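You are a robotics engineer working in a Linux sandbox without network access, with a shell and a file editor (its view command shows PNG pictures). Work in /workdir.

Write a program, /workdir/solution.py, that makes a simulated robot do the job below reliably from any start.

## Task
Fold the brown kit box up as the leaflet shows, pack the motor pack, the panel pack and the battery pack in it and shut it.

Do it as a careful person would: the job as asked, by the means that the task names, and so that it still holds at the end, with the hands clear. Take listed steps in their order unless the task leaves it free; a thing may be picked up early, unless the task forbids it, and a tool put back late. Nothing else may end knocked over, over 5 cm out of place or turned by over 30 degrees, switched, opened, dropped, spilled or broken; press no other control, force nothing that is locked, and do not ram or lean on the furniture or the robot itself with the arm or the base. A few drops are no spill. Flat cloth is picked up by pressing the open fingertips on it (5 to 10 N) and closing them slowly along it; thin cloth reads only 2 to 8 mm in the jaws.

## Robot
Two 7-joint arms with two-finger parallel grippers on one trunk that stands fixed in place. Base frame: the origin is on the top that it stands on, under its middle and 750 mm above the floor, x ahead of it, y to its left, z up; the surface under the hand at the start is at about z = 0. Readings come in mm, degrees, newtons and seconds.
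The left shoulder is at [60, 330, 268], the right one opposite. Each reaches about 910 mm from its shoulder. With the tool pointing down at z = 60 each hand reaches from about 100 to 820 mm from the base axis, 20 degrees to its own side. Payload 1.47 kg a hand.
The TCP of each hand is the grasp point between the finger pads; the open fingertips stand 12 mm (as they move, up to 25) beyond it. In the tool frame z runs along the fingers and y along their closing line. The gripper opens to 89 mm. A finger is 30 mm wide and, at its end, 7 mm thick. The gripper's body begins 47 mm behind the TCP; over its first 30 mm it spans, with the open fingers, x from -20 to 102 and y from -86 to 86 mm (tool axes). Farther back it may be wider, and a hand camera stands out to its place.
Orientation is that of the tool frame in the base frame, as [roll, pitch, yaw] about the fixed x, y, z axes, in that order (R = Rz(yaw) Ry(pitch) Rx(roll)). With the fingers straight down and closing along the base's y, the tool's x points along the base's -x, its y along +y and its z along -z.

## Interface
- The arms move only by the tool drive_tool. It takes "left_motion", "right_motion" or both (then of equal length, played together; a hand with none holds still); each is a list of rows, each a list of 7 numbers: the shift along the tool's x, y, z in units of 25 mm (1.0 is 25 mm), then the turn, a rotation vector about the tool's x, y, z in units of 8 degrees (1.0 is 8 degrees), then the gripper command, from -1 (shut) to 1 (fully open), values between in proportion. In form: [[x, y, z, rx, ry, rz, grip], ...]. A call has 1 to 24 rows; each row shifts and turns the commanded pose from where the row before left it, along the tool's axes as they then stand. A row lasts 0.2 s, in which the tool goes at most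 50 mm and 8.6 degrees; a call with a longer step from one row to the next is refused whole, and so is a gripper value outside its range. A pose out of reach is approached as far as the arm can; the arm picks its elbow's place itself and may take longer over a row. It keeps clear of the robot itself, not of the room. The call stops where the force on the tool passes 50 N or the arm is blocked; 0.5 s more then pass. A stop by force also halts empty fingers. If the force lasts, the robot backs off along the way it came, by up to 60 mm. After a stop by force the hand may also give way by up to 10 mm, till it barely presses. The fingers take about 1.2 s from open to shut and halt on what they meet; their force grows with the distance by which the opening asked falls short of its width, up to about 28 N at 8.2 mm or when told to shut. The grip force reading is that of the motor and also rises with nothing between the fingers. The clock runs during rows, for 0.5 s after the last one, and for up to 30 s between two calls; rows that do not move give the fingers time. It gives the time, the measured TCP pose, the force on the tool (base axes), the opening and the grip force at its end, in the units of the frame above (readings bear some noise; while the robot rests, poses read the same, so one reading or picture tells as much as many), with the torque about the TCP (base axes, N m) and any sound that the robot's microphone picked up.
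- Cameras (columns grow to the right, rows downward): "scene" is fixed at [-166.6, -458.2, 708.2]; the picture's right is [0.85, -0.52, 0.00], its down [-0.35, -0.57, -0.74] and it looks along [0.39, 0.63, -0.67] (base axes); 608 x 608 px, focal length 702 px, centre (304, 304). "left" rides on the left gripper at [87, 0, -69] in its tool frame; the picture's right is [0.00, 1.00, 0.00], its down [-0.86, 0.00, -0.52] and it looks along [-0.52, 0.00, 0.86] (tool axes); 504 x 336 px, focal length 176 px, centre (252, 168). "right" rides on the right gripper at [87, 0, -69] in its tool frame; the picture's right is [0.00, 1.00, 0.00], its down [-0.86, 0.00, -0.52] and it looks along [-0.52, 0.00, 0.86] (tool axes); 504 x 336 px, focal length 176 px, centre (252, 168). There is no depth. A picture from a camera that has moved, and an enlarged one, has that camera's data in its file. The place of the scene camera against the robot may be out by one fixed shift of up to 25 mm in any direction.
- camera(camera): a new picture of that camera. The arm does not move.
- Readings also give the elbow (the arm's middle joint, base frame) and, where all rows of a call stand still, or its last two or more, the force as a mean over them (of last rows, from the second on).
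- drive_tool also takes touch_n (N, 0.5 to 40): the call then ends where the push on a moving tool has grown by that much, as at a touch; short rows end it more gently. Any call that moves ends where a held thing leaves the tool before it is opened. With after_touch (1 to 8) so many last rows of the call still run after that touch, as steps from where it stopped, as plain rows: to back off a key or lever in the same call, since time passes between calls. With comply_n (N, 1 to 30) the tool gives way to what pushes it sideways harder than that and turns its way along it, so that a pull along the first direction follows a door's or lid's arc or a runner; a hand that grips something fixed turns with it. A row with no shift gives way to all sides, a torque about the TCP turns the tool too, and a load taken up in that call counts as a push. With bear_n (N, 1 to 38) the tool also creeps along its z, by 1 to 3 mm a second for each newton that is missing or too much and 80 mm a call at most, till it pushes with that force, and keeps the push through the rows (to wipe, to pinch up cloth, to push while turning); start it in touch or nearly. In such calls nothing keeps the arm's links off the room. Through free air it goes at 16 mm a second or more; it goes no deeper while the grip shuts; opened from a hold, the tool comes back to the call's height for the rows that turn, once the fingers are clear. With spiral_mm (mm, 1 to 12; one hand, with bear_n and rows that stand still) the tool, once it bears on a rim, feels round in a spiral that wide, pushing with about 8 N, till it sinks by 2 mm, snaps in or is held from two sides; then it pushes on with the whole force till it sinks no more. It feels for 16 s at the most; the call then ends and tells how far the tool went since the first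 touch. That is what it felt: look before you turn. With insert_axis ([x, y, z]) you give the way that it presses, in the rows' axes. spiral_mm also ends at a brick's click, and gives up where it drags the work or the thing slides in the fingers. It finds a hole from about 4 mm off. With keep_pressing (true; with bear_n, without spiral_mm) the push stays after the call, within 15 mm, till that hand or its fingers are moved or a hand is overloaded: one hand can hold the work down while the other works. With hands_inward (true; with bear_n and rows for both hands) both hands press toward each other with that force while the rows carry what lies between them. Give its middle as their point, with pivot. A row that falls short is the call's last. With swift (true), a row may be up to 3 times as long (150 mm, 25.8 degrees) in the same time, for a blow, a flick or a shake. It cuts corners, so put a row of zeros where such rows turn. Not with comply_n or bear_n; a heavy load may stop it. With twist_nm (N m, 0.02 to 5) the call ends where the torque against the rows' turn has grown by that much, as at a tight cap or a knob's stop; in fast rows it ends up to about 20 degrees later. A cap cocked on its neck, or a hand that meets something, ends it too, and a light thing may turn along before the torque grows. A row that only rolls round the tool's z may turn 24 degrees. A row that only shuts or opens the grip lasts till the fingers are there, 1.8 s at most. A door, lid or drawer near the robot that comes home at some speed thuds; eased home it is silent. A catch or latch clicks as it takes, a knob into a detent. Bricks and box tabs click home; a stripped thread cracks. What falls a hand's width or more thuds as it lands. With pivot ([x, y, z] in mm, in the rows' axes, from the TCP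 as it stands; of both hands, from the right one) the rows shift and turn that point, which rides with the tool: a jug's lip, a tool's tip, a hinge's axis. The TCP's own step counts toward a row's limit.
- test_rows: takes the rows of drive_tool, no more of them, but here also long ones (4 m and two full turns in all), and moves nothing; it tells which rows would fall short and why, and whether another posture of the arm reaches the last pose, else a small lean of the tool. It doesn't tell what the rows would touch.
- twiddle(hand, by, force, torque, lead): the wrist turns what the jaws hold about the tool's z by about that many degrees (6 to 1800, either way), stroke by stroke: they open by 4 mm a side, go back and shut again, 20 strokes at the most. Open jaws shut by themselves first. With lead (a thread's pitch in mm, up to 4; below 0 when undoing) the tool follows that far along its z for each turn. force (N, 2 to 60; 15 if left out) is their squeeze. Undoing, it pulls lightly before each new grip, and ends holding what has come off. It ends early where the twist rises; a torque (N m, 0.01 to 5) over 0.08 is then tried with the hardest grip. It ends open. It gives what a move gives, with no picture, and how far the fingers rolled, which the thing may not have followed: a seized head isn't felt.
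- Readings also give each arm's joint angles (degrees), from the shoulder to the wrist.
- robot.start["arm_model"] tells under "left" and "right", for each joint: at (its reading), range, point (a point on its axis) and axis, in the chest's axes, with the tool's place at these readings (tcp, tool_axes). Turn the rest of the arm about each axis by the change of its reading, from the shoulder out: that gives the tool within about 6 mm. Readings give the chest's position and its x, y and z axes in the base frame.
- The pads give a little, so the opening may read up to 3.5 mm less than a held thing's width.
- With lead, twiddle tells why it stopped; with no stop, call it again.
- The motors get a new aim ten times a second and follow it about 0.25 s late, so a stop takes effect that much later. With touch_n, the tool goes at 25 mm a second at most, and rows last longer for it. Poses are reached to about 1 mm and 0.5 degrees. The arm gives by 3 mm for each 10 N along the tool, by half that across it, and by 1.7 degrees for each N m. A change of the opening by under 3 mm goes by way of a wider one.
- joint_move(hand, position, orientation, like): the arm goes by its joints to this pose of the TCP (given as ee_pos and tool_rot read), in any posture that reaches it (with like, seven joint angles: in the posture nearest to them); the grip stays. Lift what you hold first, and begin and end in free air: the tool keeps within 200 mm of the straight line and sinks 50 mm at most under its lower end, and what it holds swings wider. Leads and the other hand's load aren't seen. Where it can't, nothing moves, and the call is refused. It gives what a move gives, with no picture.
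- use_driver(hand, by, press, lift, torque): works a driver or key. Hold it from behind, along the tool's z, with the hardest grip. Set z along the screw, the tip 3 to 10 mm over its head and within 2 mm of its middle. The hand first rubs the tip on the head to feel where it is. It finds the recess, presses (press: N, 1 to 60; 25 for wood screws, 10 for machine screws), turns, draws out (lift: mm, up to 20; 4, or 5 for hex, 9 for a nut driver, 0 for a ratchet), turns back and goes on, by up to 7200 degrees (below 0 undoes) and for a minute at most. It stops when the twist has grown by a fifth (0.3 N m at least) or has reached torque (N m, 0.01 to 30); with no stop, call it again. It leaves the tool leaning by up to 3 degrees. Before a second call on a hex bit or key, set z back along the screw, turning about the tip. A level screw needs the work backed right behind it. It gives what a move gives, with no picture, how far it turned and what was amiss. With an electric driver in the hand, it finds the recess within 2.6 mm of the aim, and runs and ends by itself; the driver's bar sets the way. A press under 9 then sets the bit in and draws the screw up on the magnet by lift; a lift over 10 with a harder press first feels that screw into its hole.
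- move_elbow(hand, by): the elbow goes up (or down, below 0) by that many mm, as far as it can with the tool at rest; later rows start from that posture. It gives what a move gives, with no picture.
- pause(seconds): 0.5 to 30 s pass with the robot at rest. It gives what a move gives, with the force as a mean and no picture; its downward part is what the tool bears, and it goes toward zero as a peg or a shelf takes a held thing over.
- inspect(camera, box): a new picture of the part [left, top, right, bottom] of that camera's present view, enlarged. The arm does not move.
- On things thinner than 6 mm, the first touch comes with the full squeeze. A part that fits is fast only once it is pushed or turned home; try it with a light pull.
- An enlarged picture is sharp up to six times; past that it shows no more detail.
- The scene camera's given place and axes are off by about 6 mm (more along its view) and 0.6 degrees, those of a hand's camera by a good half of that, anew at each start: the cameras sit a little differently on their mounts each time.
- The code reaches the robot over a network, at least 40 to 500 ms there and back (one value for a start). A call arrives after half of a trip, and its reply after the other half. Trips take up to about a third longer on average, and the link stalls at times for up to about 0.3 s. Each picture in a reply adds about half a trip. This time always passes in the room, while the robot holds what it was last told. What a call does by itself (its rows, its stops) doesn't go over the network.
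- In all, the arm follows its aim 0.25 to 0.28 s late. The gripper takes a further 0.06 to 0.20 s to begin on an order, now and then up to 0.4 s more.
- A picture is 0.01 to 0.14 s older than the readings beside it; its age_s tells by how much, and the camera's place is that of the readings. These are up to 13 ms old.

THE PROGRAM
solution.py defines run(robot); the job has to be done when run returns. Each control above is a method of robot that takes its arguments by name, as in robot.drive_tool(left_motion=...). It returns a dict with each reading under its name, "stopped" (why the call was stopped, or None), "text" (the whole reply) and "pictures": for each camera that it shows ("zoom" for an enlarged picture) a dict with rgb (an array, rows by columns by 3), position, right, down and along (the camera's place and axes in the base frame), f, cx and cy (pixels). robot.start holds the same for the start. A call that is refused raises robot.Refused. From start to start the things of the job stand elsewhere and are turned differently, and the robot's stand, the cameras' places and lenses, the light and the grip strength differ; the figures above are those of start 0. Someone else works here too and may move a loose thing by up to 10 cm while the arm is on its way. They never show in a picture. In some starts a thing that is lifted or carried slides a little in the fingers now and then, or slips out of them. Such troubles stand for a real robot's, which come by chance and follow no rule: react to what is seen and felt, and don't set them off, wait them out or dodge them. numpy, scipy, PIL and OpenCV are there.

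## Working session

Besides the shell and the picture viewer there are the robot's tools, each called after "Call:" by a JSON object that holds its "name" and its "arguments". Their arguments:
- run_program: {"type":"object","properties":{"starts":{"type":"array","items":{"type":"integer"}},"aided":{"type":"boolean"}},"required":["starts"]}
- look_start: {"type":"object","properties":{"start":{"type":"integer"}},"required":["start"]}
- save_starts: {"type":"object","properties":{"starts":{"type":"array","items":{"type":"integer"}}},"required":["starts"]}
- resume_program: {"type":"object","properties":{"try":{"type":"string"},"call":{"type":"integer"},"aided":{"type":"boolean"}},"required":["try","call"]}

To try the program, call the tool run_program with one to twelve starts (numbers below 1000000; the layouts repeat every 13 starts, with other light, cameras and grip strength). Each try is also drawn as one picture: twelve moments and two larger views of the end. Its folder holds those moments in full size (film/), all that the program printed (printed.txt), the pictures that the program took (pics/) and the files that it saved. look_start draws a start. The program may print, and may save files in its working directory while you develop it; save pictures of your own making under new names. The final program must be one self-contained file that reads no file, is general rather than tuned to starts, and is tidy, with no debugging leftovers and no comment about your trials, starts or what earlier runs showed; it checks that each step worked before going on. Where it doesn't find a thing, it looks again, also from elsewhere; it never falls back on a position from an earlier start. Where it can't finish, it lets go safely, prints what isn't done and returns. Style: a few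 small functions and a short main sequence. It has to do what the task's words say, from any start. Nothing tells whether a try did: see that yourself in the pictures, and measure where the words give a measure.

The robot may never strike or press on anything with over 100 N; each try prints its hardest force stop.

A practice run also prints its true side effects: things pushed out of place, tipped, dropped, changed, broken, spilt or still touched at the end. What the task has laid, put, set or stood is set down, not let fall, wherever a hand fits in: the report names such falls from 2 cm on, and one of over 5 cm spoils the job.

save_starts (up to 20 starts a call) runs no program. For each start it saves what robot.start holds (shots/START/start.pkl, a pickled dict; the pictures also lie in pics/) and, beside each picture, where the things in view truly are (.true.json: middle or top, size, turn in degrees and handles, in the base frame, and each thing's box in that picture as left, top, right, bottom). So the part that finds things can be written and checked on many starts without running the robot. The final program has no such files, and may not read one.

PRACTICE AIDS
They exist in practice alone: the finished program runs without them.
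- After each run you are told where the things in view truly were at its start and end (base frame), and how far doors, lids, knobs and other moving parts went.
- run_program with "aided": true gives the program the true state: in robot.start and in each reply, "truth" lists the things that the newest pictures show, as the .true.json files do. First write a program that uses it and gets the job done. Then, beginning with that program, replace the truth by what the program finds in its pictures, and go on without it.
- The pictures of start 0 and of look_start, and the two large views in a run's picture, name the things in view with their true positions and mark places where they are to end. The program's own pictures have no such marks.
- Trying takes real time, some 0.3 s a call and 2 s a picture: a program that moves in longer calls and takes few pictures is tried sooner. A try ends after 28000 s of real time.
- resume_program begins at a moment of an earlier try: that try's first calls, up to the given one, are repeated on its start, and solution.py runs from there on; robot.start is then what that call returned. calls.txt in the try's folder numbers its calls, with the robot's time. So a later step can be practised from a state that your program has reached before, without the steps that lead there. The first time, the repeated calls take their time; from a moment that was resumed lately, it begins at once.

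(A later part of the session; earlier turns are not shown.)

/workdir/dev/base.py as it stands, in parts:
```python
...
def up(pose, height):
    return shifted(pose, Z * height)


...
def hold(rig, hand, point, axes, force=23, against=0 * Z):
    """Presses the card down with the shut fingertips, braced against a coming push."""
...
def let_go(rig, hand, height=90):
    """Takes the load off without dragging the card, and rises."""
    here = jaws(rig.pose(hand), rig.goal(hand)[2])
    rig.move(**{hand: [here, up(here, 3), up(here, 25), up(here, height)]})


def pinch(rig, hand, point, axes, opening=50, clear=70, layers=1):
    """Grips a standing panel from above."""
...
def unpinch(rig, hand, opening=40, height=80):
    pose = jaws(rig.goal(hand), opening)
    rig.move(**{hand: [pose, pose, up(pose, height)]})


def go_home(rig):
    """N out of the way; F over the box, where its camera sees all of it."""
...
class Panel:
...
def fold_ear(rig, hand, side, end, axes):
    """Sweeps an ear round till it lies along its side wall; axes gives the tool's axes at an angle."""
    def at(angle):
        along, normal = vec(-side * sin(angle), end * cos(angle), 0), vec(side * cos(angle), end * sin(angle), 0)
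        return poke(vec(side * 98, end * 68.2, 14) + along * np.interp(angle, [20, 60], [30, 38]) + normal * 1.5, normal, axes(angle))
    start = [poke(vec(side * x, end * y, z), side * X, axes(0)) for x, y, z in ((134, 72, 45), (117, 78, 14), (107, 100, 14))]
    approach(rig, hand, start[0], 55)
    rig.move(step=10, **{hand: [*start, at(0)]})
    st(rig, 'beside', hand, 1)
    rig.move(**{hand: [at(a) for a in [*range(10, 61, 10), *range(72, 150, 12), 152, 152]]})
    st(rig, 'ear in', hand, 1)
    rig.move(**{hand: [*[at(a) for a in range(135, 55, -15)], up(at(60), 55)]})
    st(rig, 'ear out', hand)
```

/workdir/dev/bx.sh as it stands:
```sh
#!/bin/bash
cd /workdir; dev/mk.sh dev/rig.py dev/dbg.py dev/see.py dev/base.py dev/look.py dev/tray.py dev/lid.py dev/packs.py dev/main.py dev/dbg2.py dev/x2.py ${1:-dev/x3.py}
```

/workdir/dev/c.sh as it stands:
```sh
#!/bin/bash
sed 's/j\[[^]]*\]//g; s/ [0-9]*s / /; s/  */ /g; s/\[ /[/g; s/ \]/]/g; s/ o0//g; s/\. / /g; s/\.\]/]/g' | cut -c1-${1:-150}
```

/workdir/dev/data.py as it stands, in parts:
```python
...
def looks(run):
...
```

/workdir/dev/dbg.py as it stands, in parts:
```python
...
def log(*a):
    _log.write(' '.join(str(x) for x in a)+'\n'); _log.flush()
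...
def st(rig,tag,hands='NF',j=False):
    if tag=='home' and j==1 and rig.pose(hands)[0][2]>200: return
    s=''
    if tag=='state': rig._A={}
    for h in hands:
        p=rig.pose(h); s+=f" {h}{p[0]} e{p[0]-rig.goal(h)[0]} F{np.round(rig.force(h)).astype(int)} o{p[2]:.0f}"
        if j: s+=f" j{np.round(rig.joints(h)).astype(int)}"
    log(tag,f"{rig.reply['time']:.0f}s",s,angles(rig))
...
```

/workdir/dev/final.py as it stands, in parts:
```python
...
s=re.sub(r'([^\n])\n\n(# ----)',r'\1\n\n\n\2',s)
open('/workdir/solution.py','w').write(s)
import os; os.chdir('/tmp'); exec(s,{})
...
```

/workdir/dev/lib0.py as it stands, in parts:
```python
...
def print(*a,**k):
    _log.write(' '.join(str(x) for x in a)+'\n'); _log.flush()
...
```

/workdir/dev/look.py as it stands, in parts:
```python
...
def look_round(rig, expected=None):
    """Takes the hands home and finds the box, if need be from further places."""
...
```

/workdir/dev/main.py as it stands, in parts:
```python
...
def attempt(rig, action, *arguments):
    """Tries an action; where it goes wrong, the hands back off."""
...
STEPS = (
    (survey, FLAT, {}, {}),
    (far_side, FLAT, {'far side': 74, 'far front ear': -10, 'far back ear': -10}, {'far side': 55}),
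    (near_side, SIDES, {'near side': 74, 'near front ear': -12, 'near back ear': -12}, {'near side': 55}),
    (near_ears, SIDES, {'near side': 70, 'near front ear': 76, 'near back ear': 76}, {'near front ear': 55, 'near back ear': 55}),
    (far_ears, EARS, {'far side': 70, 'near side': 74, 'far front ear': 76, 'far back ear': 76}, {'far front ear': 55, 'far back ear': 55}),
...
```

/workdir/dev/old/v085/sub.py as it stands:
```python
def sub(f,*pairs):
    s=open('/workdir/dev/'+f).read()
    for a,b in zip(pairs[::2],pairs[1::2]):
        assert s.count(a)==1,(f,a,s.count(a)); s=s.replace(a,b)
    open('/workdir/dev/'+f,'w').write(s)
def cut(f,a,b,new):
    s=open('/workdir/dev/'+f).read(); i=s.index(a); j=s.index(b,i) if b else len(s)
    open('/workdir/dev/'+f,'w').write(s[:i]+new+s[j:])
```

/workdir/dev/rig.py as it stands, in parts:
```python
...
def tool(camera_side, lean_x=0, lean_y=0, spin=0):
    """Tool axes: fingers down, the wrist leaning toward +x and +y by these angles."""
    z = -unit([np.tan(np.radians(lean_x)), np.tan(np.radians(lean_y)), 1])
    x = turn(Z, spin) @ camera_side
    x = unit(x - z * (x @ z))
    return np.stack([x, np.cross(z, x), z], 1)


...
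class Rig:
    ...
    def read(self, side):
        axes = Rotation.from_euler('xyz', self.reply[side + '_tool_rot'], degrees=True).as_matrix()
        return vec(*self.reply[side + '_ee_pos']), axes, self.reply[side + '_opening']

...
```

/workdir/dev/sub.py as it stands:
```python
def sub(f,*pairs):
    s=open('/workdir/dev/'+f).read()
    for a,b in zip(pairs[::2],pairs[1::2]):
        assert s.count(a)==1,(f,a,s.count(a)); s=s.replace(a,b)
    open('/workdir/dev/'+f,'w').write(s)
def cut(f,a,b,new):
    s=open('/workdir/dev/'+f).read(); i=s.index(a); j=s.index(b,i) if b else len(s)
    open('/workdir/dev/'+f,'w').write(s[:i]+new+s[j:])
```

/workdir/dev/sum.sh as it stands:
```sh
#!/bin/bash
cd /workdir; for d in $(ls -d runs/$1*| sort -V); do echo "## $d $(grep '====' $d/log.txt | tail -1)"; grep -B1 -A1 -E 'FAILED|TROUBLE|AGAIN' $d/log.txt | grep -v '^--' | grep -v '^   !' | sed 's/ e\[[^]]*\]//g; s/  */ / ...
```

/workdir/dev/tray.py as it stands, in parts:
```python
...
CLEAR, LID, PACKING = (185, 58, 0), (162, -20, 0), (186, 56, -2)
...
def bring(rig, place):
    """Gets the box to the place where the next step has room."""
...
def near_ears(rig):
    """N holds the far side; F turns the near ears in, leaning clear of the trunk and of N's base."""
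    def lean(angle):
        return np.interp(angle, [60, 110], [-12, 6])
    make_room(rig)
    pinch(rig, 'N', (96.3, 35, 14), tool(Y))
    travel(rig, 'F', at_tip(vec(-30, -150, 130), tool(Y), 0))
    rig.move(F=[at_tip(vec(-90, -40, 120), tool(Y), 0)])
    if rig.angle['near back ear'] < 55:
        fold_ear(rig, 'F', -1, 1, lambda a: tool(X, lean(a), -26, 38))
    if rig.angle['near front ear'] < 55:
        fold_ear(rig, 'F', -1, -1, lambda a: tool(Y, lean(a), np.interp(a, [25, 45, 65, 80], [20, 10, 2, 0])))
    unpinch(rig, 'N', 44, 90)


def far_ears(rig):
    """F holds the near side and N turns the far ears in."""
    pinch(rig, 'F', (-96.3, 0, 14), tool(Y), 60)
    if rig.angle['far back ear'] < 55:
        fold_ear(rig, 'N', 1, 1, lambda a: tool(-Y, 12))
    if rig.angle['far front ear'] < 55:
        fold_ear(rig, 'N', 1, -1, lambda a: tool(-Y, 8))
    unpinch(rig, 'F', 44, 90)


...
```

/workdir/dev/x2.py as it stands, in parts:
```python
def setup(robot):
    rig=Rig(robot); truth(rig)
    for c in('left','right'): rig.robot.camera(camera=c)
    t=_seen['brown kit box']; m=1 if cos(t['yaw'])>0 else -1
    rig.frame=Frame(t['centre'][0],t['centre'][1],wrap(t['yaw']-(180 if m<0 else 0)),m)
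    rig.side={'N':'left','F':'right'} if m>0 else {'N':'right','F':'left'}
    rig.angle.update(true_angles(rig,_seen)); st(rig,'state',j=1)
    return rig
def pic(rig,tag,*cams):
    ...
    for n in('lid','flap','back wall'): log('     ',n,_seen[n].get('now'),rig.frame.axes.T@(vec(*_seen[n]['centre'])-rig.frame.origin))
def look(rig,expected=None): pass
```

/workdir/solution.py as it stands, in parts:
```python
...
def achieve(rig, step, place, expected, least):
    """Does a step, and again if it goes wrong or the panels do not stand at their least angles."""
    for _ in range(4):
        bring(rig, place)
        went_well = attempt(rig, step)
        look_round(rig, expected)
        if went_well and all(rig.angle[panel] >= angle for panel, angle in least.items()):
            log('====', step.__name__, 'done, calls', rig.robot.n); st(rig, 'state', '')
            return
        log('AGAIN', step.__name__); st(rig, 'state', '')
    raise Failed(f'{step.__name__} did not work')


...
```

View /tmp/m.png

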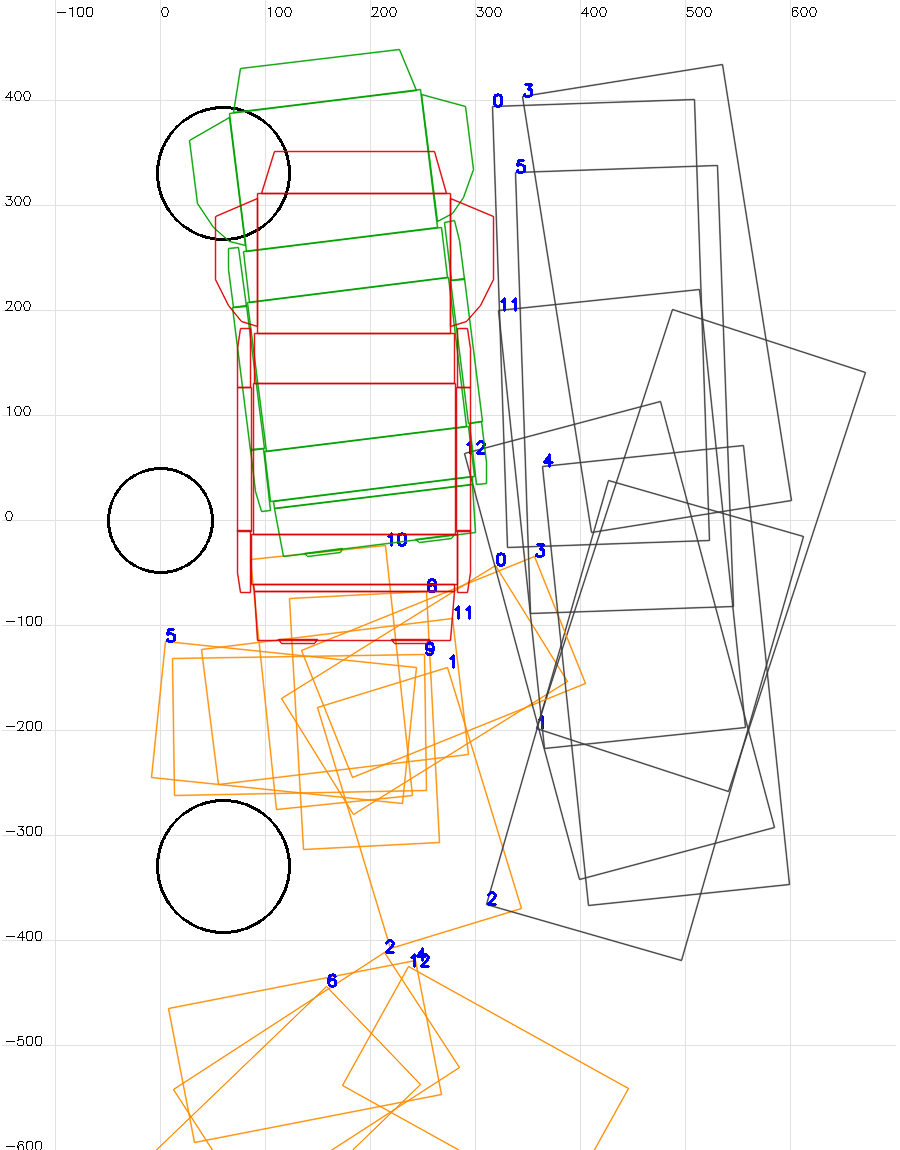

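```bash
cd /workdir; cat > /tmp/e.py <<'EOF'
exec(open('/workdir/dev/sub.py').read())
sub('tray.py',"""    if rig.angle['near back ear'] < 55:
        fold_ear(rig, 'F', -1, 1, lambda a: tool(X, lean(a), -26, 38))
    if rig.angle['near front ear'] < 55:
        fold_ear(rig, 'F', -1, -1, lambda a: tool(Y, lean(a), np.interp(a, [25, 45, 65, 80], [20, 10, 2, 0])))
""","""    if rig.angle['near front ear'] < 55:
        fold_ear(rig, 'F', -1, -1, lambda a: tool(Y, lean(a), np.interp(a, [25, 45, 65, 80], [20, 10, 2, 0])))
    if rig.angle['near back ear'] < 55:
        fold_ear(rig, 'F', -1, 1, lambda a: tool(X, lean(a), -26, 38))
""",
'''    """F holds the near side and N turns the far ears in."""
    pinch(rig, 'F', (-96.3, 0, 14), tool(Y), 60)
''','''    """F holds the floor down and N turns the far ears in."""
    hold(rig, 'F', (-55, -12, 3), tool(Y, -3, -5), 15)
''',
"""tool(-Y, 8))
    unpinch(rig, 'F', 44, 90)
""","""tool(-Y, 8))
    let_go(rig, 'F')
""")
sub('base.py',"[*[at(a) for a in range(135, 55, -15)], up(at(60), 55)]","[*[at(a) for a in range(135, 25, -15)], up(at(30), 55)]")
EOF
python3 /tmp/e.py; cat > dev/x3.py <<'EOF'
def run(robot):
    rig=setup(robot); rig.clicks=2
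    try:
        go_home(rig)
        for step,place,expected,least in STEPS[9:13]:
            bring(rig,place); ok=attempt(rig,step); pic(rig,step.__name__,'zoom'); look_round(rig,expected)
            log('====',step.__name__,ok,'calls',rig.robot.n); st(rig,'state','')
            if not ok or not all(rig.angle[p]>=a for p,a in least.items()): log('NOT ENOUGH'); break
        else:
            bring(rig,PACKING); st(rig,'state',''); pic(rig,'end','zoom')
    except (Failed,robot.Refused) as e: log('FAILED',e); st(rig,'at',j=1); pic(rig,'fail','zoom')
EOF
dev/bx.sh dev/x3.py; grep -n '====' runs/084_start0/log.txt; sed -n '355,362p' runs/084_start0/calls.txt | cut -c1-150
```

```text
17:==== survey done, calls 62
33:==== far_side done, calls 94
53:==== near_side done, calls 135
65:==== near_ears done, calls 157
104:==== far_ears done, calls 241
124:==== front_wall done, calls 276
148:==== roll_wall done, calls 317
167:==== firm_ears done, calls 357
172:==== clear_the_way done, calls 360
355 597.1 s drive_tool
356 597.3 s camera
357 597.5 s camera
358 598.1 s camera
359 598.6 s camera
360 598.9 s camera
361 602.4 s drive_tool
362 607.6 s drive_tool
```

```bash
cd /workdir; cat > dev/x3.py <<'EOF'
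def run(robot):
    global look
    if robot.start['time']<1:
        look=_look; return _run(robot)
    rig=setup(robot); rig.clicks=2
    try:
        go_home(rig)
        for step,place,expected,least in STEPS[9:13]:
            bring(rig,place); ok=attempt(rig,step); pic(rig,step.__name__,'zoom'); look_round(rig,expected)
            log('====',step.__name__,ok,'calls',rig.robot.n); st(rig,'state','')
            if not ok or not all(rig.angle[p]>=a for p,a in least.items()): log('NOT ENOUGH'); break
        else:
            bring(rig,PACKING); st(rig,'state',''); pic(rig,'end','zoom')
    except (Failed,robot.Refused) as e: log('FAILED',e); st(rig,'at',j=1); pic(rig,'fail','zoom')
STEPS = STEPS[:13] + ((lambda rig: None, PACKING, {}, {}),)
EOF
sed -i 's/^def look(rig,expected=None): pass/_look,_run=look,run\ndef look(rig,expected=None): pass/' dev/x2.py; dev/bx.sh dev/x3.py; sed -i 's/    for _ in range(4):\n        bring/XX/' solution.py; python3 - <<'EOF'
s=open('/workdir/solution.py').read()
s=s.replace("    for _ in range(4):\n        bring","    for _ in range(2):\n        bring"); open('/workdir/solution.py','w').write(s)
EOF
tail -3 solution.py
```

```text
            bring(rig,PACKING); st(rig,'state',''); pic(rig,'end','zoom')
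    except (Failed,robot.Refused) as e: log('FAILED',e); st(rig,'at',j=1); pic(rig,'fail','zoom')
STEPS = STEPS[:13] + ((lambda rig: None, PACKING, {}, {}),)
```

Call:
{"name": "run_program", "arguments": {"starts": [0,7,10,12], "aided": true}}

```text
start 0: the program ran to its end; ended at 926 s after 535 calls; force stops 1, the hardest at 50 N; side effects: none; picture: runs/086_start0/film.png
truly, at the start (base frame, mm): brown kit box middle [163.0, 152.0, 2.0], turned 0.0 degrees; motor pack middle [318.0, -121.0, 22.0], turned 127.0 degrees; brown kit box inside top [163.0, 154.0, 3.0], turned 0.0 degrees; panel pack middle [252.0, -162.0, 17.0], turned 118.0 degrees; box leaflet middle [420.0, 187.0, 133.0], turned -88.0 degrees; pack board middle [252.0, -162.0, 4.0], turned 122.0 degrees; brown kit box right front ear middle [284.0, 56.0, 2.0], turned to -0.0 degrees (shut 90.0, open 0.0); brown kit box right side middle [284.0, 153.0, 2.0], turned to 0.0 degrees (shut 90.0, open 0.0); brown kit box right back ear middle [283.0, 248.0, 2.0], turned to 0.0 degrees (shut 90.0, open 0.0); brown kit box inner wall middle [164.0, 2.0, 2.0], turned to 0.0 degrees (shut 90.0, open 0.0); brown kit box wall top middle [164.0, 29.0, 2.0], turned to -0.0 degrees (shut 90.0, open 0.0); brown kit box right lid wing middle [272.0, 342.0, 2.0], turned to 0.0 degrees (shut 90.0, open 0.0); brown kit box front wall middle [164.0, 57.0, 2.0], turned to -0.0 degrees (shut 90.0, open 0.0)
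truly, at the end (base frame, mm): brown kit box middle [187.0, 57.0, 2.0], turned -2.0 degrees; motor pack middle [318.0, -121.0, 22.0], turned 127.0 degrees; brown kit box inside top [187.0, 58.0, 3.0], turned -2.0 degrees; panel pack middle [252.0, -162.0, 17.0], turned 118.0 degrees; battery pack middle [186.0, -204.0, 18.0], turned 130.0 degrees; brown kit box wall top middle [185.0, -12.0, 50.0], turned to 88.4 degrees (shut 90.0, open 0.0); brown kit box inner wall middle [185.0, -8.0, 26.0], turned to 90.8 degrees (shut 90.0, open 0.0); brown kit box front wall middle [185.0, -15.0, 26.0], turned to 89.4 degrees (shut 90.0, open 0.0); brown kit box lid middle [192.0, 220.0, 71.0], turned to 1.2 degrees (shut 90.0, open 0.0); brown kit box left lid wing middle [101.0, 214.0, 87.0], turned to 91.8 degrees (shut 90.0, open 0.0); brown kit box left back ear middle [120.0, 126.0, 26.0], turned to 91.7 degrees (shut 90.0, open 0.0); brown kit box right lid wing middle [282.0, 208.0, 87.0], turned to 96.0 degrees (shut 90.0, open 0.0); brown kit box right back ear middle [259.0, 122.0, 25.0], turned to 90.9 degrees (shut 90.0, open 0.0); brown kit box left side middle [91.0, 60.0, 26.0], turned to 89.4 degrees (shut 90.0, open 0.0); brown kit box right side middle [284.0, 54.0, 26.0], turned to 90.3 degrees (shut 90.0, open 0.0); brown kit box lid flap middle [194.0, 271.0, 131.0], turned to 55.9 degrees (shut 90.0, open 0.0)
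truly, parts that move: brown kit box right front ear turns from 90 (shut) to 0 (open) degrees: -0 at the start, -22.4 to 145.3 on the way, 89.6 at the end; brown kit box right side turns from 90 (shut) to 0 (open) degrees: 0 at the start, 0 to 145.3 on the way, 90.3 at the end; brown kit box right back ear turns from 90 (shut) to 0 (open) degrees: 0 at the start, -22.4 to 172 on the way, 90.9 at the end; brown kit box inner wall turns from 90 (shut) to 0 (open) degrees: 0 at the start, 0 to 109 on the way, 90.8 at the end; brown kit box wall top turns from 90 (shut) to 0 (open) degrees: -0 at the start, -0 to 96.8 on the way, 88.4 at the end; brown kit box right lid wing turns from 90 (shut) to 0 (open) degrees: 0 at the start, 0 to 172 on the way, 96 at the end; brown kit box front wall turns from 90 (shut) to 0 (open) degrees: -0 at the start, -3 to 90.6 on the way, 89.4 at the end; brown kit box lid turns from 90 (shut) to 0 (open) degrees: 0 at the start, -0.3 to 10.8 on the way, 1.2 at the end
0
near_ears: stopped in row 10 (right hand): the force on the tool passed its limit at 50 N (the readings are from after the stop); the commanded pose is now the measured one

start 7: the program ran to its end; ended at 835 s after 521 calls; force stops 0; side effects: none; picture: runs/086_start7/film.png
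truly, at the start (base frame, mm): brown kit box middle [70.0, -152.0, 2.0], turned -177.0 degrees; motor pack middle [216.0, 192.0, 22.0], turned 105.0 degrees; brown kit box inside top [70.0, -153.0, 3.0], turned -177.0 degrees; panel pack middle [139.0, 178.0, 17.0], turned 96.0 degrees; battery pack middle [62.0, 164.0, 18.0], turned 108.0 degrees; brown kit box left front ear middle [185.0, -47.0, 2.0], turned to -0.0 degrees (shut 90.0, open 0.0); brown kit box left side middle [191.0, -145.0, 2.0], turned to 0.0 degrees (shut 90.0, open 0.0)
truly, at the end (base frame, mm): brown kit box middle [187.0, -55.0, 2.0], turned -178.0 degrees; motor pack middle [216.0, 192.0, 22.0], turned 105.0 degrees; brown kit box inside top [187.0, -56.0, 3.0], turned -178.0 degrees; panel pack middle [139.0, 178.0, 17.0], turned 96.0 degrees; battery pack middle [62.0, 164.0, 18.0], turned 108.0 degrees; brown kit box wall top middle [184.0, 14.0, 50.0], turned to 85.2 degrees (shut 90.0, open 0.0); brown kit box inner wall middle [185.0, 10.0, 27.0], turned to 93.9 degrees (shut 90.0, open 0.0); brown kit box lid middle [193.0, -218.0, 71.0], turned to -0.2 degrees (shut 90.0, open 0.0); brown kit box front wall middle [184.0, 17.0, 26.0], turned to 89.4 degrees (shut 90.0, open 0.0); brown kit box left lid wing middle [283.0, -206.0, 87.0], turned to 92.7 degrees (shut 90.0, open 0.0); brown kit box right lid wing middle [101.0, -212.0, 87.0], turned to 90.9 degrees (shut 90.0, open 0.0); brown kit box left back ear middle [259.0, -119.0, 26.0], turned to 92.3 degrees (shut 90.0, open 0.0); brown kit box right back ear middle [119.0, -124.0, 26.0], turned to 93.9 degrees (shut 90.0, open 0.0); brown kit box left side middle [283.0, -51.0, 26.0], turned to 89.8 degrees (shut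 90.0, open 0.0); brown kit box lid flap middle [194.0, -270.0, 131.0], turned to 54.0 degrees (shut 90.0, open 0.0); brown kit box right side middle [90.0, -58.0, 26.0], turned to 89.5 degrees (shut 90.0, open 0.0)
truly, parts that move: brown kit box left front ear turns from 90 (shut) to 0 (open) degrees: -0 at the start, -21.1 to 147.8 on the way, 89.6 at the end; brown kit box left side turns from 90 (shut) to 0 (open) degrees: 0 at the start, 0 to 144.9 on the way, 89.8 at the end; brown kit box left lid wing turns from 90 (shut) to 0 (open) degrees: 0 at the start, 0 to 172 on the way, 92.7 at the end; brown kit box left back ear turns from 90 (shut) to 0 (open) degrees: 0 at the start, -21 to 172 on the way, 92.3 at the end; brown kit box lid turns from 90 (shut) to 0 (open) degrees: 0 at the start, -0.2 to 7.9 on the way, -0.2 at the end; brown kit box lid flap turns from 90 (shut) to 0 (open) degrees: 0 at the start, 0 to 107.9 on the way, 54 at the end; brown kit box back wall turns from 90 (shut) to 0 (open) degrees: -0 at the start, -2.6 to 88.7 on the way, 37.3 at the end; brown kit box front wall turns from 90 (shut) to 0 (open) degrees: -0 at the start, -13.5 to 90.5 on the way, 89.4 at the end
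7

start 10: the program ran to its end; ended at 863 s after 517 calls; force stops 0; side effects: pack board was pushed out of place; picture: runs/086_start10/film.png
truly, at the start (base frame, mm): brown kit box middle [73.0, -180.0, 2.0], turned -172.0 degrees; motor pack middle [155.0, 72.0, 22.0], turned -1.0 degrees; brown kit box inside top [73.0, -182.0, 3.0], turned -172.0 degrees; panel pack middle [163.0, 150.0, 17.0], turned -10.0 degrees; battery pack middle [171.0, 228.0, 18.0], turned 2.0 degrees; brown kit box left back ear middle [206.0, -257.0, 2.0], turned to 0.0 degrees (shut 90.0, open 0.0); brown kit box left lid wing middle [209.0, -352.0, 2.0], turned to 0.0 degrees (shut 90.0, open 0.0); brown kit box left side middle [192.0, -163.0, 2.0], turned to 0.0 degrees (shut 90.0, open 0.0); pack board middle [163.0, 150.0, 4.0], turned -6.0 degrees; brown kit box left front ear middle [178.0, -66.0, 2.0], turned to -0.0 degrees (shut 90.0, open 0.0); brown kit box back wall middle [87.0, -275.0, 2.0], turned to -0.0 degrees (shut 90.0, open 0.0); brown kit box lid middle [100.0, -365.0, 2.0], turned to 0.0 degrees (shut 90.0, open 0.0)
truly, at the end (base frame, mm): brown kit box middle [187.0, -56.0, 2.0], turned -178.0 degrees; motor pack middle [249.0, 387.0, 14.0], turned 0.0 degrees; brown kit box inside top [188.0, -58.0, 3.0], turned -178.0 degrees; panel pack middle [180.0, 198.0, 17.0], turned -4.0 degrees; battery pack middle [179.0, 276.0, 18.0], turned 8.0 degrees; brown kit box wall top middle [186.0, 12.0, 50.0], turned to 84.9 degrees (shut 90.0, open 0.0); brown kit box inner wall middle [186.0, 8.0, 27.0], turned to 94.2 degrees (shut 90.0, open 0.0); brown kit box lid middle [192.0, -219.0, 72.0], turned to -0.1 degrees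 (shut 90.0, open 0.0); brown kit box front wall middle [185.0, 15.0, 26.0], turned to 89.4 degrees (shut 90.0, open 0.0); brown kit box left lid wing middle [283.0, -207.0, 88.0], turned to 93.6 degrees (shut 90.0, open 0.0); brown kit box right lid wing middle [100.0, -213.0, 88.0], turned to 91.1 degrees (shut 90.0, open 0.0); brown kit box left back ear middle [259.0, -122.0, 25.0], turned to 90.8 degrees (shut 90.0, open 0.0); brown kit box right back ear middle [119.0, -126.0, 26.0], turned to 91.5 degrees (shut 90.0, open 0.0); brown kit box lid flap middle [194.0, -270.0, 132.0], turned to 55.2 degrees (shut 90.0, open 0.0); brown kit box left side middle [284.0, -54.0, 26.0], turned to 90.1 degrees (shut 90.0, open 0.0); brown kit box right side middle [91.0, -59.0, 26.0], turned to 88.9 degrees (shut 90.0, open 0.0)
truly, parts that move: brown kit box left back ear turns from 90 (shut) to 0 (open) degrees: 0 at the start, -23.5 to 172 on the way, 90.8 at the end; brown kit box left lid wing turns from 90 (shut) to 0 (open) degrees: 0 at the start, 0 to 172 on the way, 93.6 at the end; brown kit box left side turns from 90 (shut) to 0 (open) degrees: 0 at the start, 0 to 145.8 on the way, 90.1 at the end; brown kit box left front ear turns from 90 (shut) to 0 (open) degrees: -0 at the start, -23.5 to 149.7 on the way, 89.6 at the end; brown kit box back wall turns from 90 (shut) to 0 (open) degrees: -0 at the start, -0.4 to 90.6 on the way, 37.8 at the end; brown kit box lid turns from 90 (shut) to 0 (open) degrees: 0 at the start, -0.3 to 8.7 on the way, -0.1 at the end; brown kit box lid flap turns from 90 (shut) to 0 (open) degrees: 0 at the start, 0 to 110.1 on the way, 55.2 at the end; brown kit box front wall turns from 90 (shut) to 0 (open) degrees: -0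 at the start, -1.3 to 90.6 on the way, 89.4 at the end
10

start 12: the program ran to its end; ended at 888 s after 524 calls; force stops 0; side effects: none; picture: runs/086_start12/film.png
truly, at the start (base frame, mm): brown kit box middle [99.0, -163.0, 2.0], turned 20.0 degrees; motor pack middle [378.0, -578.0, 22.0], turned 66.0 degrees; brown kit box inside top [99.0, -161.0, 3.0], turned 20.0 degrees; panel pack middle [310.0, -540.0, 17.0], turned 57.0 degrees; battery pack middle [242.0, -502.0, 18.0], turned 69.0 degrees; box leaflet middle [438.0, -115.0, 133.0], turned -75.0 degrees; brown kit box right side middle [212.0, -121.0, 2.0], turned to 0.0 degrees (shut 90.0, open 0.0); brown kit box right back ear middle [179.0, -32.0, 2.0], turned to 0.0 degrees (shut 90.0, open 0.0); brown kit box right front ear middle [246.0, -213.0, 2.0], turned to -0.0 degrees (shut 90.0, open 0.0); yellow t-shirt middle [101.0, -1023.0, 36.0]; brown kit box right lid wing middle [137.0, 53.0, 2.0], turned to 0.0 degrees (shut 90.0, open 0.0); pack board middle [310.0, -540.0, 4.0], turned 61.0 degrees; brown kit box back wall middle [66.0, -73.0, 2.0], turned to -0.0 degrees (shut 90.0, open 0.0); blue tray middle [195.0, -1035.0, 20.0], turned -90.0 degrees; brown kit box front wall middle [132.0, -253.0, 2.0], turned to -0.0 degrees (shut 90.0, open 0.0); brown kit box wall top middle [142.0, -278.0, 2.0], turned to -0.0 degrees (shut 90.0, open 0.0)
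truly, at the end (base frame, mm): brown kit box middle [182.0, 59.0, 2.0], turned -4.0 degrees; motor pack middle [378.0, -578.0, 22.0], turned 66.0 degrees; brown kit box inside top [182.0, 61.0, 3.0], turned -4.0 degrees; panel pack middle [310.0, -540.0, 17.0], turned 57.0 degrees; battery pack middle [242.0, -502.0, 18.0], turned 69.0 degrees; brown kit box wall top middle [177.0, -9.0, 50.0], turned to 89.6 degrees (shut 90.0, open 0.0); brown kit box inner wall middle [177.0, -5.0, 26.0], turned to 89.5 degrees (shut 90.0, open 0.0); brown kit box front wall middle [177.0, -13.0, 26.0], turned to 89.4 degrees (shut 90.0, open 0.0); brown kit box right back ear middle [257.0, 120.0, 26.0], turned to 93.0 degrees (shut 90.0, open 0.0); brown kit box left back ear middle [118.0, 132.0, 26.0], turned to 91.1 degrees (shut 90.0, open 0.0); brown kit box right side middle [278.0, 52.0, 26.0], turned to 90.0 degrees (shut 90.0, open 0.0); brown kit box left side middle [86.0, 66.0, 26.0], turned to 89.4 degrees (shut 90.0, open 0.0); brown kit box lid middle [195.0, 225.0, 66.0], turned to -0.7 degrees (shut 90.0, open 0.0); brown kit box right lid wing middle [285.0, 211.0, 82.0], turned to 93.5 degrees (shut 90.0, open 0.0); brown kit box left lid wing middle [103.0, 224.0, 82.0], turned to 91.8 degrees (shut 90.0, open 0.0); brown kit box back wall middle [189.0, 150.0, 15.0], turned to 34.5 degrees (shut 90.0, open 0.0)
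truly, parts that move: brown kit box right side turns from 90 (shut) to 0 (open) degrees: 0 at the start, 0 to 143.5 on the way, 90 at the end; brown kit box right back ear turns from 90 (shut) to 0 (open) degrees: 0 at the start, -17.7 to 172 on the way, 93 at the end; brown kit box right front ear turns from 90 (shut) to 0 (open) degrees: -0 at the start, -17.7 to 143.2 on the way, 89.6 at the end; brown kit box right lid wing turns from 90 (shut) to 0 (open) degrees: 0 at the start, 0 to 172 on the way, 93.5 at the end; brown kit box back wall turns from 90 (shut) to 0 (open) degrees: -0 at the start, -0.7 to 89.8 on the way, 34.5 at the end; brown kit box front wall turns from 90 (shut) to 0 (open) degrees: -0 at the start, -0.2 to 90.6 on the way, 89.4 at the end; brown kit box wall top turns from 90 (shut) to 0 (open) degrees: -0 at the start, -0 to 97.2 on the way, 89.6 at the end; brown kit box inner wall turns from 90 (shut) to 0 (open) degrees: -0 at the start, -0 to 108.9 on the way, 89.5 at the end
12
```

```bash
cd /workdir; dev/sum.sh 086 260 12; for s in 0 7 10 12; do echo "## $s"; sed -n '/==== near_side/,/==== far_ears/p' runs/086_start$s/log.txt | grep -E '^(beside|ear in|ear out|AGAIN|====|TROUBLE|   !)' | dev/c.sh 150; done
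```

```text
## runs/086_start0 ==== <lambda> done, calls 535
TROUBLE near_ears stopped in row 10 (right hand): the force on the tool passed its limit at 50 N (the readings are from after the stop); the commanded pose is now the measured one
at 245s N[95.3 35. 39.6] F[0 0 0] o3 j[ 29 -16 6 171 5 25 123] F[-101. 90.7 55.2] F[-1 -1 0] o0 j[ 88 24 -4 125 -58 5 104] fw=0 nbe=82 ns=55 box[-1 -2 2] 1
 see look_round True err[-0.7 -1.3] -0.6 moved [-2.9 -9.8] ns=67/67 nfe=76/75 nbe=65/65
AGAIN near_ears
state 262s fbe=-9 ffe=-6 fs=74 nbe=65 nfe=75 ns=67 box[1 1 2] 1
## runs/086_start7 ==== <lambda> done, calls 521
 see look_round True err[ 0.3 -0.4] 0.0 moved [-0.3 -1.7] ns=58/58 nfe=76/72 nbe=54/54
AGAIN near_ears
state 233s fbe=-8 ffe=-8 fs=74 nbe=54 nfe=72 ns=58 box[0 0 2] 0
## runs/086_start10 ==== <lambda> done, calls 517
## runs/086_start12 ==== <lambda> done, calls 524
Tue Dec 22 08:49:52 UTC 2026
## 0
==== near_side done, calls 134
beside F[-110.9 -95.7 37.3] e[0 0 0] F[-2 -1 0] nfe=10 ns=82 box[1 0 2] 1
ear in F[-70.1 -50.4 37.7] e[0 0 0] F[1 -1 0] nfe=149 ns=72 box[0 1 2] -0
ear out F[-94.9 -103.8 94.8] e[0 0 0] F[0 0 0] nfe=76 ns=68 box[1 0 2] -0
beside F[-119.8 84.6 31.3] e[0.2 -1.3 0.1] F[-2 -1 2] nbe=-1 ns=78 box[1 0 2] -0
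ear in F[-73.9 35.6 45.8] e[-12.8 6.8 9.6] F[-19 10 14] ffe=-6 fw=-3 nbe=66 ns=92 box[27 -33 4] 18 t1
 ! 149 stopped in row 10 (right hand): the force on the tool passed its limit at 50 N (the readings are from after the stop)
TROUBLE near_ears stopped in row 10 (right hand): the force on the tool passed its limit at 50 N (the readings are from after the stop); the commanded
AGAIN near_ears
==== near_ears done, calls 185
beside N[112.8 97.1 35.6] e[0 0 0] F[1 2 0] fbe=14 fs=83 box[1 2 2] 0
ear in N[77.4 50 39.4] e[0 0 0] F[0 0 1] fbe=151 fs=68 box[1 2 2] 0
ear out N[94.9 111.9 91.6] e[0 0 0] F[0 0 0] fbe=78 box[1 2 2] 0
beside N[109 -98.4 35.6] e[-0.8 -0.2 -1.5] F[1 -2 -1] ffe=17 fs=85 box[1 2 2] 0
ear in N[74.1 -50.7 37.2] e[0 0 0] F[0 -1 1] ffe=145 fs=76 box[1 2 2] 0
ear out N[94.1 -111.3 92.1] e[0 0 0] F[0 0 1] ffe=75 box[1 2 2] 0
==== far_ears done, calls 220
## 7
==== near_side done, calls 136
beside F[-111.3 -96.1 37] e[0 0 0] F[-1 0 1] nfe=14 ns=83 box[-1 0 2] -0
ear in F[-69.5 -50.3 37.5] e[0 0 0] F[1 0 0] nfe=145 ns=72 box[-2 1 2] -0
ear out F[-96.5 -104.3 93.5] e[0 0 0] F[1 -1 0] nfe=74 ns=68 box[-1 1 2] -0
beside F[-120.2 85.2 31.3] e[-0.2 -0.6 0.1] F[-1 1 2] nbe=0 ns=79 box[-1 1 2] -0
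ear in F[-87.8 34.1 44.9] e[-26.7 5.2 8.7] F[-34 8 15] bw=-3 fs=96 fw=-14 lid=5 nbe=45 ns=95 box[30 -30 9] 13 t3
ear out F[-103.9 83.4 85.3] e[0 0 0] F[0 -1 1] bw=0 fs=90 fw=-0 lid=0 nbe=54 ns=58 box[-1 -1 2] -0
AGAIN near_ears
beside F[-122 86.1 33.1] e[-2 0.3 1.9] F[-3 -1 5] ns=69 box[-1 -1 2] -0
ear in F[-68.7 37.1 45.7] e[-7.6 8.2 9.5] F[-10 10 14] nbe=72 ns=92 box[23 -33 2] 18
ear out F[-104.4 83.1 86.3] e[0 0 0] F[0 0 0] nbe=68 ns=58 box[0 -3 2] -0
==== near_ears done, calls 176
beside N[111.8 97.8 35.8] e[0 0 0] F[1 1 1] fbe=13 fs=81 box[-1 1 2] -0
ear in N[77.4 50.1 39.1] e[0 0 0] F[0 0 1] fbe=152 fs=67 box[-1 1 2] -0
ear out N[94.5 111.7 92.5] e[0 0 0] F[0 0 0] fbe=77 box[-1 1 2] -0
beside N[110.2 -98.1 37.8] e[0 0 0] F[0 -1 0] ffe=12 fs=82 box[-1 1 2] -0
ear in N[74.6 -50.2 38.8] e[0 0 0] F[0 0 0] ffe=148 fs=71 box[-1 1 2] -0
ear out N[94.6 -111.3 92.9] e[0 0 0] F[0 0 -1] ffe=76 fs=67 box[-1 1 2] -0
==== far_ears done, calls 211
## 10
==== near_side done, calls 134
beside F[-111.4 -93.7 38.2] e[0 0 0] F[-1 0 1] nfe=12 ns=82 box[1 0 2] 0
ear in F[-70.3 -50.1 37.5] e[0 0 0] F[0 -1 0] nfe=149 ns=72 box[0 0 2] -1
ear out F[-95.4 -103.7 93.9] e[0 0 0] F[1 0 0] nfe=76 ns=67 box[1 0 2] 0
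beside F[-121 85.8 31.1] e[-1.1 -0 -0.1] F[-2 1 3] nbe=-3 ns=77 box[1 0 2] -1
ear in F[-76.4 37.7 45.2] e[-15.3 8.8 9] F[-21 11 15] nbe=64 ns=92 box[27 -31 3] 16 t1
ear out F[-104.5 83.8 84.2] e[0 0 0] F[0 0 0] ns=58 box[1 -3 2] 0
==== near_ears done, calls 156
beside N[111.7 98.8 36.5] e[0 0 0] F[1 1 0] fbe=14 fs=80 box[0 1 2] -0
ear in N[76.9 49.4 39.7] e[0 0 0] F[0 1 0] fbe=151 fs=69 box[0 1 2] -0
ear out N[95.9 112 92.2] e[0 0 0] F[0 0 0] fbe=77 box[0 1 2] -0
beside N[111.2 -96.8 39.2] e[0 0 0] F[1 -1 0] ffe=11 fs=83 box[0 1 2] -0
ear in N[75 -49.8 38.4] e[0 0 0] F[-1 -1 0] ffe=150 fs=70 box[0 1 2] -0
ear out N[94 -112.4 90.6] e[0 0 0] F[0 -1 1] ffe=77 box[0 1 2] -0
==== far_ears done, calls 190
## 12
==== near_side done, calls 152
beside F[-114.5 -95.7 39.1] e[0 0 0] F[-1 -1 0] nfe=6 ns=80 box[2 -1 2] -0
ear in F[-69.9 -49.5 37.6] e[0 0 0] F[0 0 1] nbe=-6 nfe=153 box[2 -1 2] -0
ear out F[-94.8 -102 93.3] e[0 0 0] F[0 0 0] nfe=79 box[2 -1 2] -0
beside F[-121.4 83.9 32.1] e[0 0 0] F[-1 1 0] ns=77 box[2 -1 2] -0
ear in F[-60.6 29.5 35.7] e[0 0 0] F[0 1 0] nbe=150 ns=72 box[2 0 2] -0
ear out F[-101.9 83.8 85.1] e[0 0 0] F[0 -1 -1] nbe=77 ns=58 box[2 0 2] -0
==== near_ears done, calls 174
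beside N[113.7 96.7 35.5] e[2.3 -1.5 -0.9] F[2 1 0] fbe=10 fs=82 box[1 2 2] 0
ear in N[79.6 47.9 38] e[0 0 0] F[0 1 0] fbe=158 fs=67 box[0 2 2] 0
ear out N[95.9 115.7 90] e[0 0 0] F[0 0 -1] fbe=81 box[0 2 2] 0
beside N[111.8 -99 35.6] e[0 0 0] F[0 -1 0] ffe=9 fs=82 box[0 2 2] 0
ear in N[73.8 -51.3 40] e[0 0 0] F[-2 0 0] ffe=143 fs=71 box[0 2 2] 0
ear out N[92.1 -112.4 93.2] e[0 0 0] F[0 0 0] ffe=73 box[0 2 2] 0
==== far_ears done, calls 211
```

```bash
cd /workdir; python3 - <<'EOF'
import json
last=None
for l in open('runs/086_start10/looks.jsonl'):
    d=json.loads(l); T=d['truth']
    s=tuple((n[:3],tuple(round(v) for v in T[n]['centre'][:2])) for n in('pack board','motor pack','panel pack','battery pack') if n in T)
    if s!=last: print(round(d['time']),d['by'][:4],s,[round(v) for v in T['brown kit box']['centre']],T['brown kit box']['yaw'])
    last=s
EOF
sed -n '/==== firm_ears/,$p' runs/086_start10/log.txt | dev/c.sh 190 | head -90
```

```text
10 ['find_blank', 'run', 'run', '<module>'] (('pac', (163, 150)), ('mot', (155, 72)), ('pan', (163, 150)), ('bat', (171, 228))) [73, -180, 2] -172.0
47 ['bring', 'achieve', 'run', 'run'] (('pac', (164, 152)), ('mot', (157, 74)), ('pan', (164, 151)), ('bat', (171, 229))) [103, -149, 2] -176.0
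127 ['achieve', 'run', 'run', '<module>'] (('pac', (164, 152)), ('mot', (157, 74)), ('pan', (164, 152)), ('bat', (171, 229))) [103, -149, 2] -176.0
142 ['bring', 'achieve', 'run', 'run'] (('pac', (166, 155)), ('mot', (161, 77)), ('pan', (166, 154)), ('bat', (171, 232))) [182, -143, 2] 178.0
240 ['achieve', 'run', 'run', '<module>'] (('pac', (166, 155)), ('mot', (180, 121)), ('pan', (180, 199)), ('bat', (180, 277))) [183, -141, 2] 177.0
323 ['hover', 'hold', 'front_wall', 'attempt'] (('pac', (180, 200)), ('mot', (180, 121)), ('pan', (180, 199)), ('bat', (180, 277))) [186, -148, 2] 173.0
533 ['achieve', 'run', 'run', '<module>'] (('pac', (180, 200)), ('mot', (249, 387)), ('pan', (180, 199)), ('bat', (180, 277))) [189, -54, 2] 180.0
616 ['achieve', 'run', 'run', '<module>'] (('pac', (180, 199)), ('mot', (249, 387)), ('pan', (180, 198)), ('bat', (179, 276))) [163, 22, 6] -179.0
==== firm_ears done, calls 301
state fbe=92 ffe=90 fs=90 fw=89 iw=94 nbe=92 nfe=90 ns=89 wt=85 box[0 -1 2] -0
bring [-4.1 3.3 0] 0.20461705912418893
 packs | mot [-9 -178 8] y-4 h28 s0.94 err[0 -2 0] -1 | pan [-6 -213 40] y-0 h52 s0.69 err[4 41 49] 4
in the way motor pack
 packs | mot [-9 -179 8] y-2 h28 s0.93 err[0 -3 0] -3
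 packs | mot [-8 -176 8] y-6 h28 s0.97 err[1 -1 0] 1 | pan [-9 -255 8] y3 h18 s0.98 err[1 -1 0] 1 | bat [-11 -332 8] y-8 h19 s0.95 err[-1 0 0] 0
 packs | mot [-9 -176 8] y-6 h28 s0.97 err[1 0 0] 1 | pan [-9 -255 8] y3 h18 s0.98 err[1 -1 0] 1 | bat [-10 -333 8] y-8 h19 s0.95 err[0 -1 0] 0
motor pack spare 26 way 0 off 0.0 misses 0
gripped F[-7.9 -176 44.6] e[0 0 0] F[0 0 1] o39 box[0 -1 2] -0
down F[63.3 -442.2 39.6] e[0 0 0] F[1 0 0] o39 box[0 -1 2] -0
 see look_round True err[0.3 0.3] -0.2 moved [0.1 -0.4] 
==== clear_the_way done, calls 327
state fbe=92 ffe=90 fs=90 fw=89 iw=94 nbe=92 nfe=90 ns=89 wt=85 box[0 0 2] -0
bring [-27.5 -74.2 0] 0.21469776832262255
 see look True err[0.9 2] -0.5 moved [0.6 1.7] 
pinched N[96.1 37.7 38.3] e[0 0 0] F[0 0 0] o3 box[-1 -2 2] -0
carried N[97.5 35.9 41] e[1.4 -1.8 2.7] F[0 2 5] o3 box[1 -5 7] -0 t3
 see look_round True err[-0.3 -0.4] 0.3 moved [0.7 -5.4] 
bring [-0.7 5.4 0] -0.30783085981124714
 see look True err[0.6 -0] 0.3 moved [0.8 0.4] 
hold F[41.8 134 26.9] e[1.6 3.3 11] F[-2 -9 23] box[0 6 6] 0 t3
table N[61.1 281.2 28.3] e[-1.7 1.2 2.4] F[-1 0 6] o45 box[0 6 6] 0 t3
swept N[64.1 271.7 27.8] e[1.2 6.6 -0.5] F[3 22 0] o49 box[-2 4 7] -1 t3
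lean N[64.1 271.7 27.8] e[1.2 6.6 -0.5] F[3 22 0] o49 box[-2 4 7] -1 t3
 high 3.5 off -1.1 more 8.1
first N[64 264.8 49.9] e[1.2 4.3 1.4] F[1 16 6] o49 flap=34 box[-2 4 7] -1 t3
 off 0.8
released N[62.6 278.2 28.7] e[0 0 0] F[0 0 1] o45 flap=13 box[-2 6 6] -1 t3
curled N[63.1 259.4 48.4] e[0.3 1.7 0.5] F[-1 7 3] o46 flap=54 box[-2 6 6] -1 t3
gripped N[63.7 280.3 37.1] e[0.7 3.1 -0.7] F[-4 10 0] o3 flap=58 box[-2 6 7] -1 t3
 see look True err[-1 0.1] -0.4 moved [-1.5 0.1] 
hold F[-39.5 -26.2 32.9] e[0.5 1 4.2] F[0 -2 13] bw=4 box[1 0 6] -0 t3
lifted N[63.4 29.3 223.3] e[0.3 0.6 -0.8] F[-1 1 -3] o3 F[-39 -24.6 34.5] e[0.9 2.6 5.8] F[3 -1 16] bw=91 flap=25 lid=9 box[2 2 9] -0 t1
let go N[62.1 225.3 216.9] e[0 0 0] F[-1 0 0] o50 bw=40 flap=34 lid=1 box[1 3 6] -0 t3
 see look_round True err[1 -0.4] -0.4 moved [1.9 2.5] floor=4/0 bw=37/40 lid=0/0 flap=33/34
==== back_wall done, calls 380
state bw=40 fbe=92 ffe=90 fs=90 flap=34 fw=89 iw=94 nbe=92 nfe=90 ns=89 wt=85 box[-1 0 6] -0 t4
bring [-2 2.4 0] -0.5996576792597637
 see look True err[0.9 0.4] -0.7 moved [-0 0.8] 
pinched N[96.2 33.8 40.4] e[0 0 0] F[0 0 0] o3 box[-1 0 6] 0 t4
carried N[95.6 64.2 54.9] e[0 0 0] F[0 1 0] o3 box[-1 15 48] -0 t41
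reset N[127.3 350 342] e[0 0 0] F[0 0 1] o89 box[-1 14 48] -0 t40
 see look_round True err[1 -16.1] -0.3 BIGERR moved [0.1 -2.1] floor=40/0 bw=0/40 lid=0/-0 flap=34/34
bring [-0.1 2.1 0] 0.2765481823978462
 see look True err[0.9 -16.2] -0.3 BIGERR moved [-0.1 -0.1] 
hold N[63.4 185.8 28.4] e[7.4 -4.4 10] F[5 1 21] box[-1 16 48] -0 t40
table F[-120.8 180.5 28.4] e[-1.2 -1.4 2] F[0 -2 5] o45 box[-1 16 48] -0 t40
swept F[-110.8 180.5 28.6] e[-6.2 -1.5 0.2] F[-8 1 2] o46 box[-1 16 48] -0 t40
lean F[-110.2 180.5 28.5] e[-10.1 -1.5 0.1] F[-14 2 2] o47 box[-1 16 48] -0 t40
 high 3.9 off -0.1 more 11.6
first F[-104.8 179.5 47.6] e[-9.4 -2.5 -1] F[-11 -2 2] o47 nwg=29 box[1 15 47] 1 t40
 off -0.7
released F[-117.3 180.3 29] e[-0.2 -1.6 0.6] F[0 0 2] o45 nwg=10 box[1 15 47] 1 t40
folded F[-61.2 179.4 36.3] e[-2.6 -2.4 5.8] F[-6 -3 12] o24 nwg=172 box[1 15 47] 1 t40
lean F[-61.2 179.4 36.3] e[-2.6 -2.4 5.8] F[-6 -3 12] o24 box[1 15 47] 1 t40
left F[-90.4 178.9 111.9] e[0 0 0] F[0 0 0] o40 nwg=91 box[1 15 47] 1 t40
reset F[0.3 88.7 230.9] e[0 0 0] F[0 0 0] o89 box[1 15 47] 1 t40
 see look_round True err[0.4 -15.5] 0.4 BIGERR moved [1.6 -0.3] floor=39/0 bw=0/40 lid=0/-0 flap=34/34 nwg=91/91
==== near_wing done, calls 433
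state bw=40 fbe=91 ffe=90 fs=90 flap=34 fw=89 iw=94 nbe=92 nfe=90 ns=89 nwg=91 wt=85 box[0 16 47] 0 t40
bring [-1.5 2.5 0] 0.5999948511042987
 see look True err[0.1 -15.7] 0.6 BIGERR moved [-0.3 -0.2] 
hold F[-56.2 186.5 27.6] e[-6.2 7.4 11.6] F[-7 -2 22] box[0 16 47] 1 t40
table N[119.6 189.8 24.2] e[0 0 0] F[-1 0 -1] o45 box[0 17 47] 1 t40
swept N[109.2 189.4 25.7] e[4.6 -0.6 0.8] F[9 0 0] o47 box[0 17 47] 1 t40
lean N[108.4 189.5 26.4] e[8.4 -0.5 1.5] F[15 2 0] o48 box[0 17 47] -0 t40
 high -0.4 off 1.7 more 9.9
first N[101.8 189.3 46.6] e[6.4 -0.7 1.5] F[10 2 2] o47 fwg=33 box[0 17 47] -0 t40
 off 0.5
released N[114.1 188.9 25.6] e[0 -1.1 0.7] F[2 2 1] o45 fwg=11 box[0 17 47] -0 t40
folded N[59.2 189.2 33.2] e[3.5 -0.8 1.9] F[4 3 8] o24 fwg=172 box[0 17 47] -0 t40
lean N[60.1 189.2 32.9] e[4.4 -0.8 2.6] F[4 4 11] o24 box[0 17 47] -0 t40
left N[88.1 188.8 110.1] e[0 0 0] F[0 0 0] o39 fwg=94 box[0 17 47] -0 t40
 see look_round True err[0.8 -16.1] -0.6 BIGERR moved [0.8 0.6] floor=39/0 bw=0/40 lid=0/-0 flap=35/34 fwg=94/94
==== far_wing done, calls 467
state bw=40 fbe=91 ffe=90 fs=90 fwg=94 flap=34 fw=89 iw=94 nbe=92 nfe=90 ns=89 nwg=91 wt=85 box[-1 16 47] -1 t40
bring [-1.9 2.1 0] 0.6019175771723724
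 see look True err[0.8 -16.4] -0.7 BIGERR moved [0 -0.3] 
hold F[40.9 130 26.7] e[2.6 0.6 9.1] F[0 -6 22] box[-1 17 47] 0 t39
folded N[64.6 240.4 55.7] e[1.5 0.6 -0.5] F[1 5 -1] o25 flap=110 box[-1 17 47] 0 t39
left N[63.2 249.9 111.4] e[0 0 0] F[0 0 -1] o40 flap=55 box[-1 17 47] 0 t39
 see look_round True err[1.1 -15.7] 0.3 BIGERR moved [0.3 1.7] floor=39/0 bw=0/39 lid=0/0 flap=56/55
==== fold_flap done, calls 493
state bw=39 fbe=91 ffe=90 fs=90 fwg=94 flap=55 fw=89 iw=94 nbe=92 nfe=90 ns=89 nwg=91 wt=85 box[-1 16 46] 0 t39
bring [22.7 76.4 0] 2.733663167221607
 see look True err[0.5 -16.1] 0.4 BIGERR moved [-0.6 -0.4] 
pinched N[96.6 64.7 55.1] e[0 0 0] F[0 -1 0] o3 box[0 16 46] 0 t39
carried N[97.9 33.6 38.3] e[1.3 1 -0.5] F[1 -2 2] o3 box[2 0 2] -0
reset N[94.3 277.6 342.4] e[0 0 0] F[0 0 0] o89 box[1 0 2] -0
```

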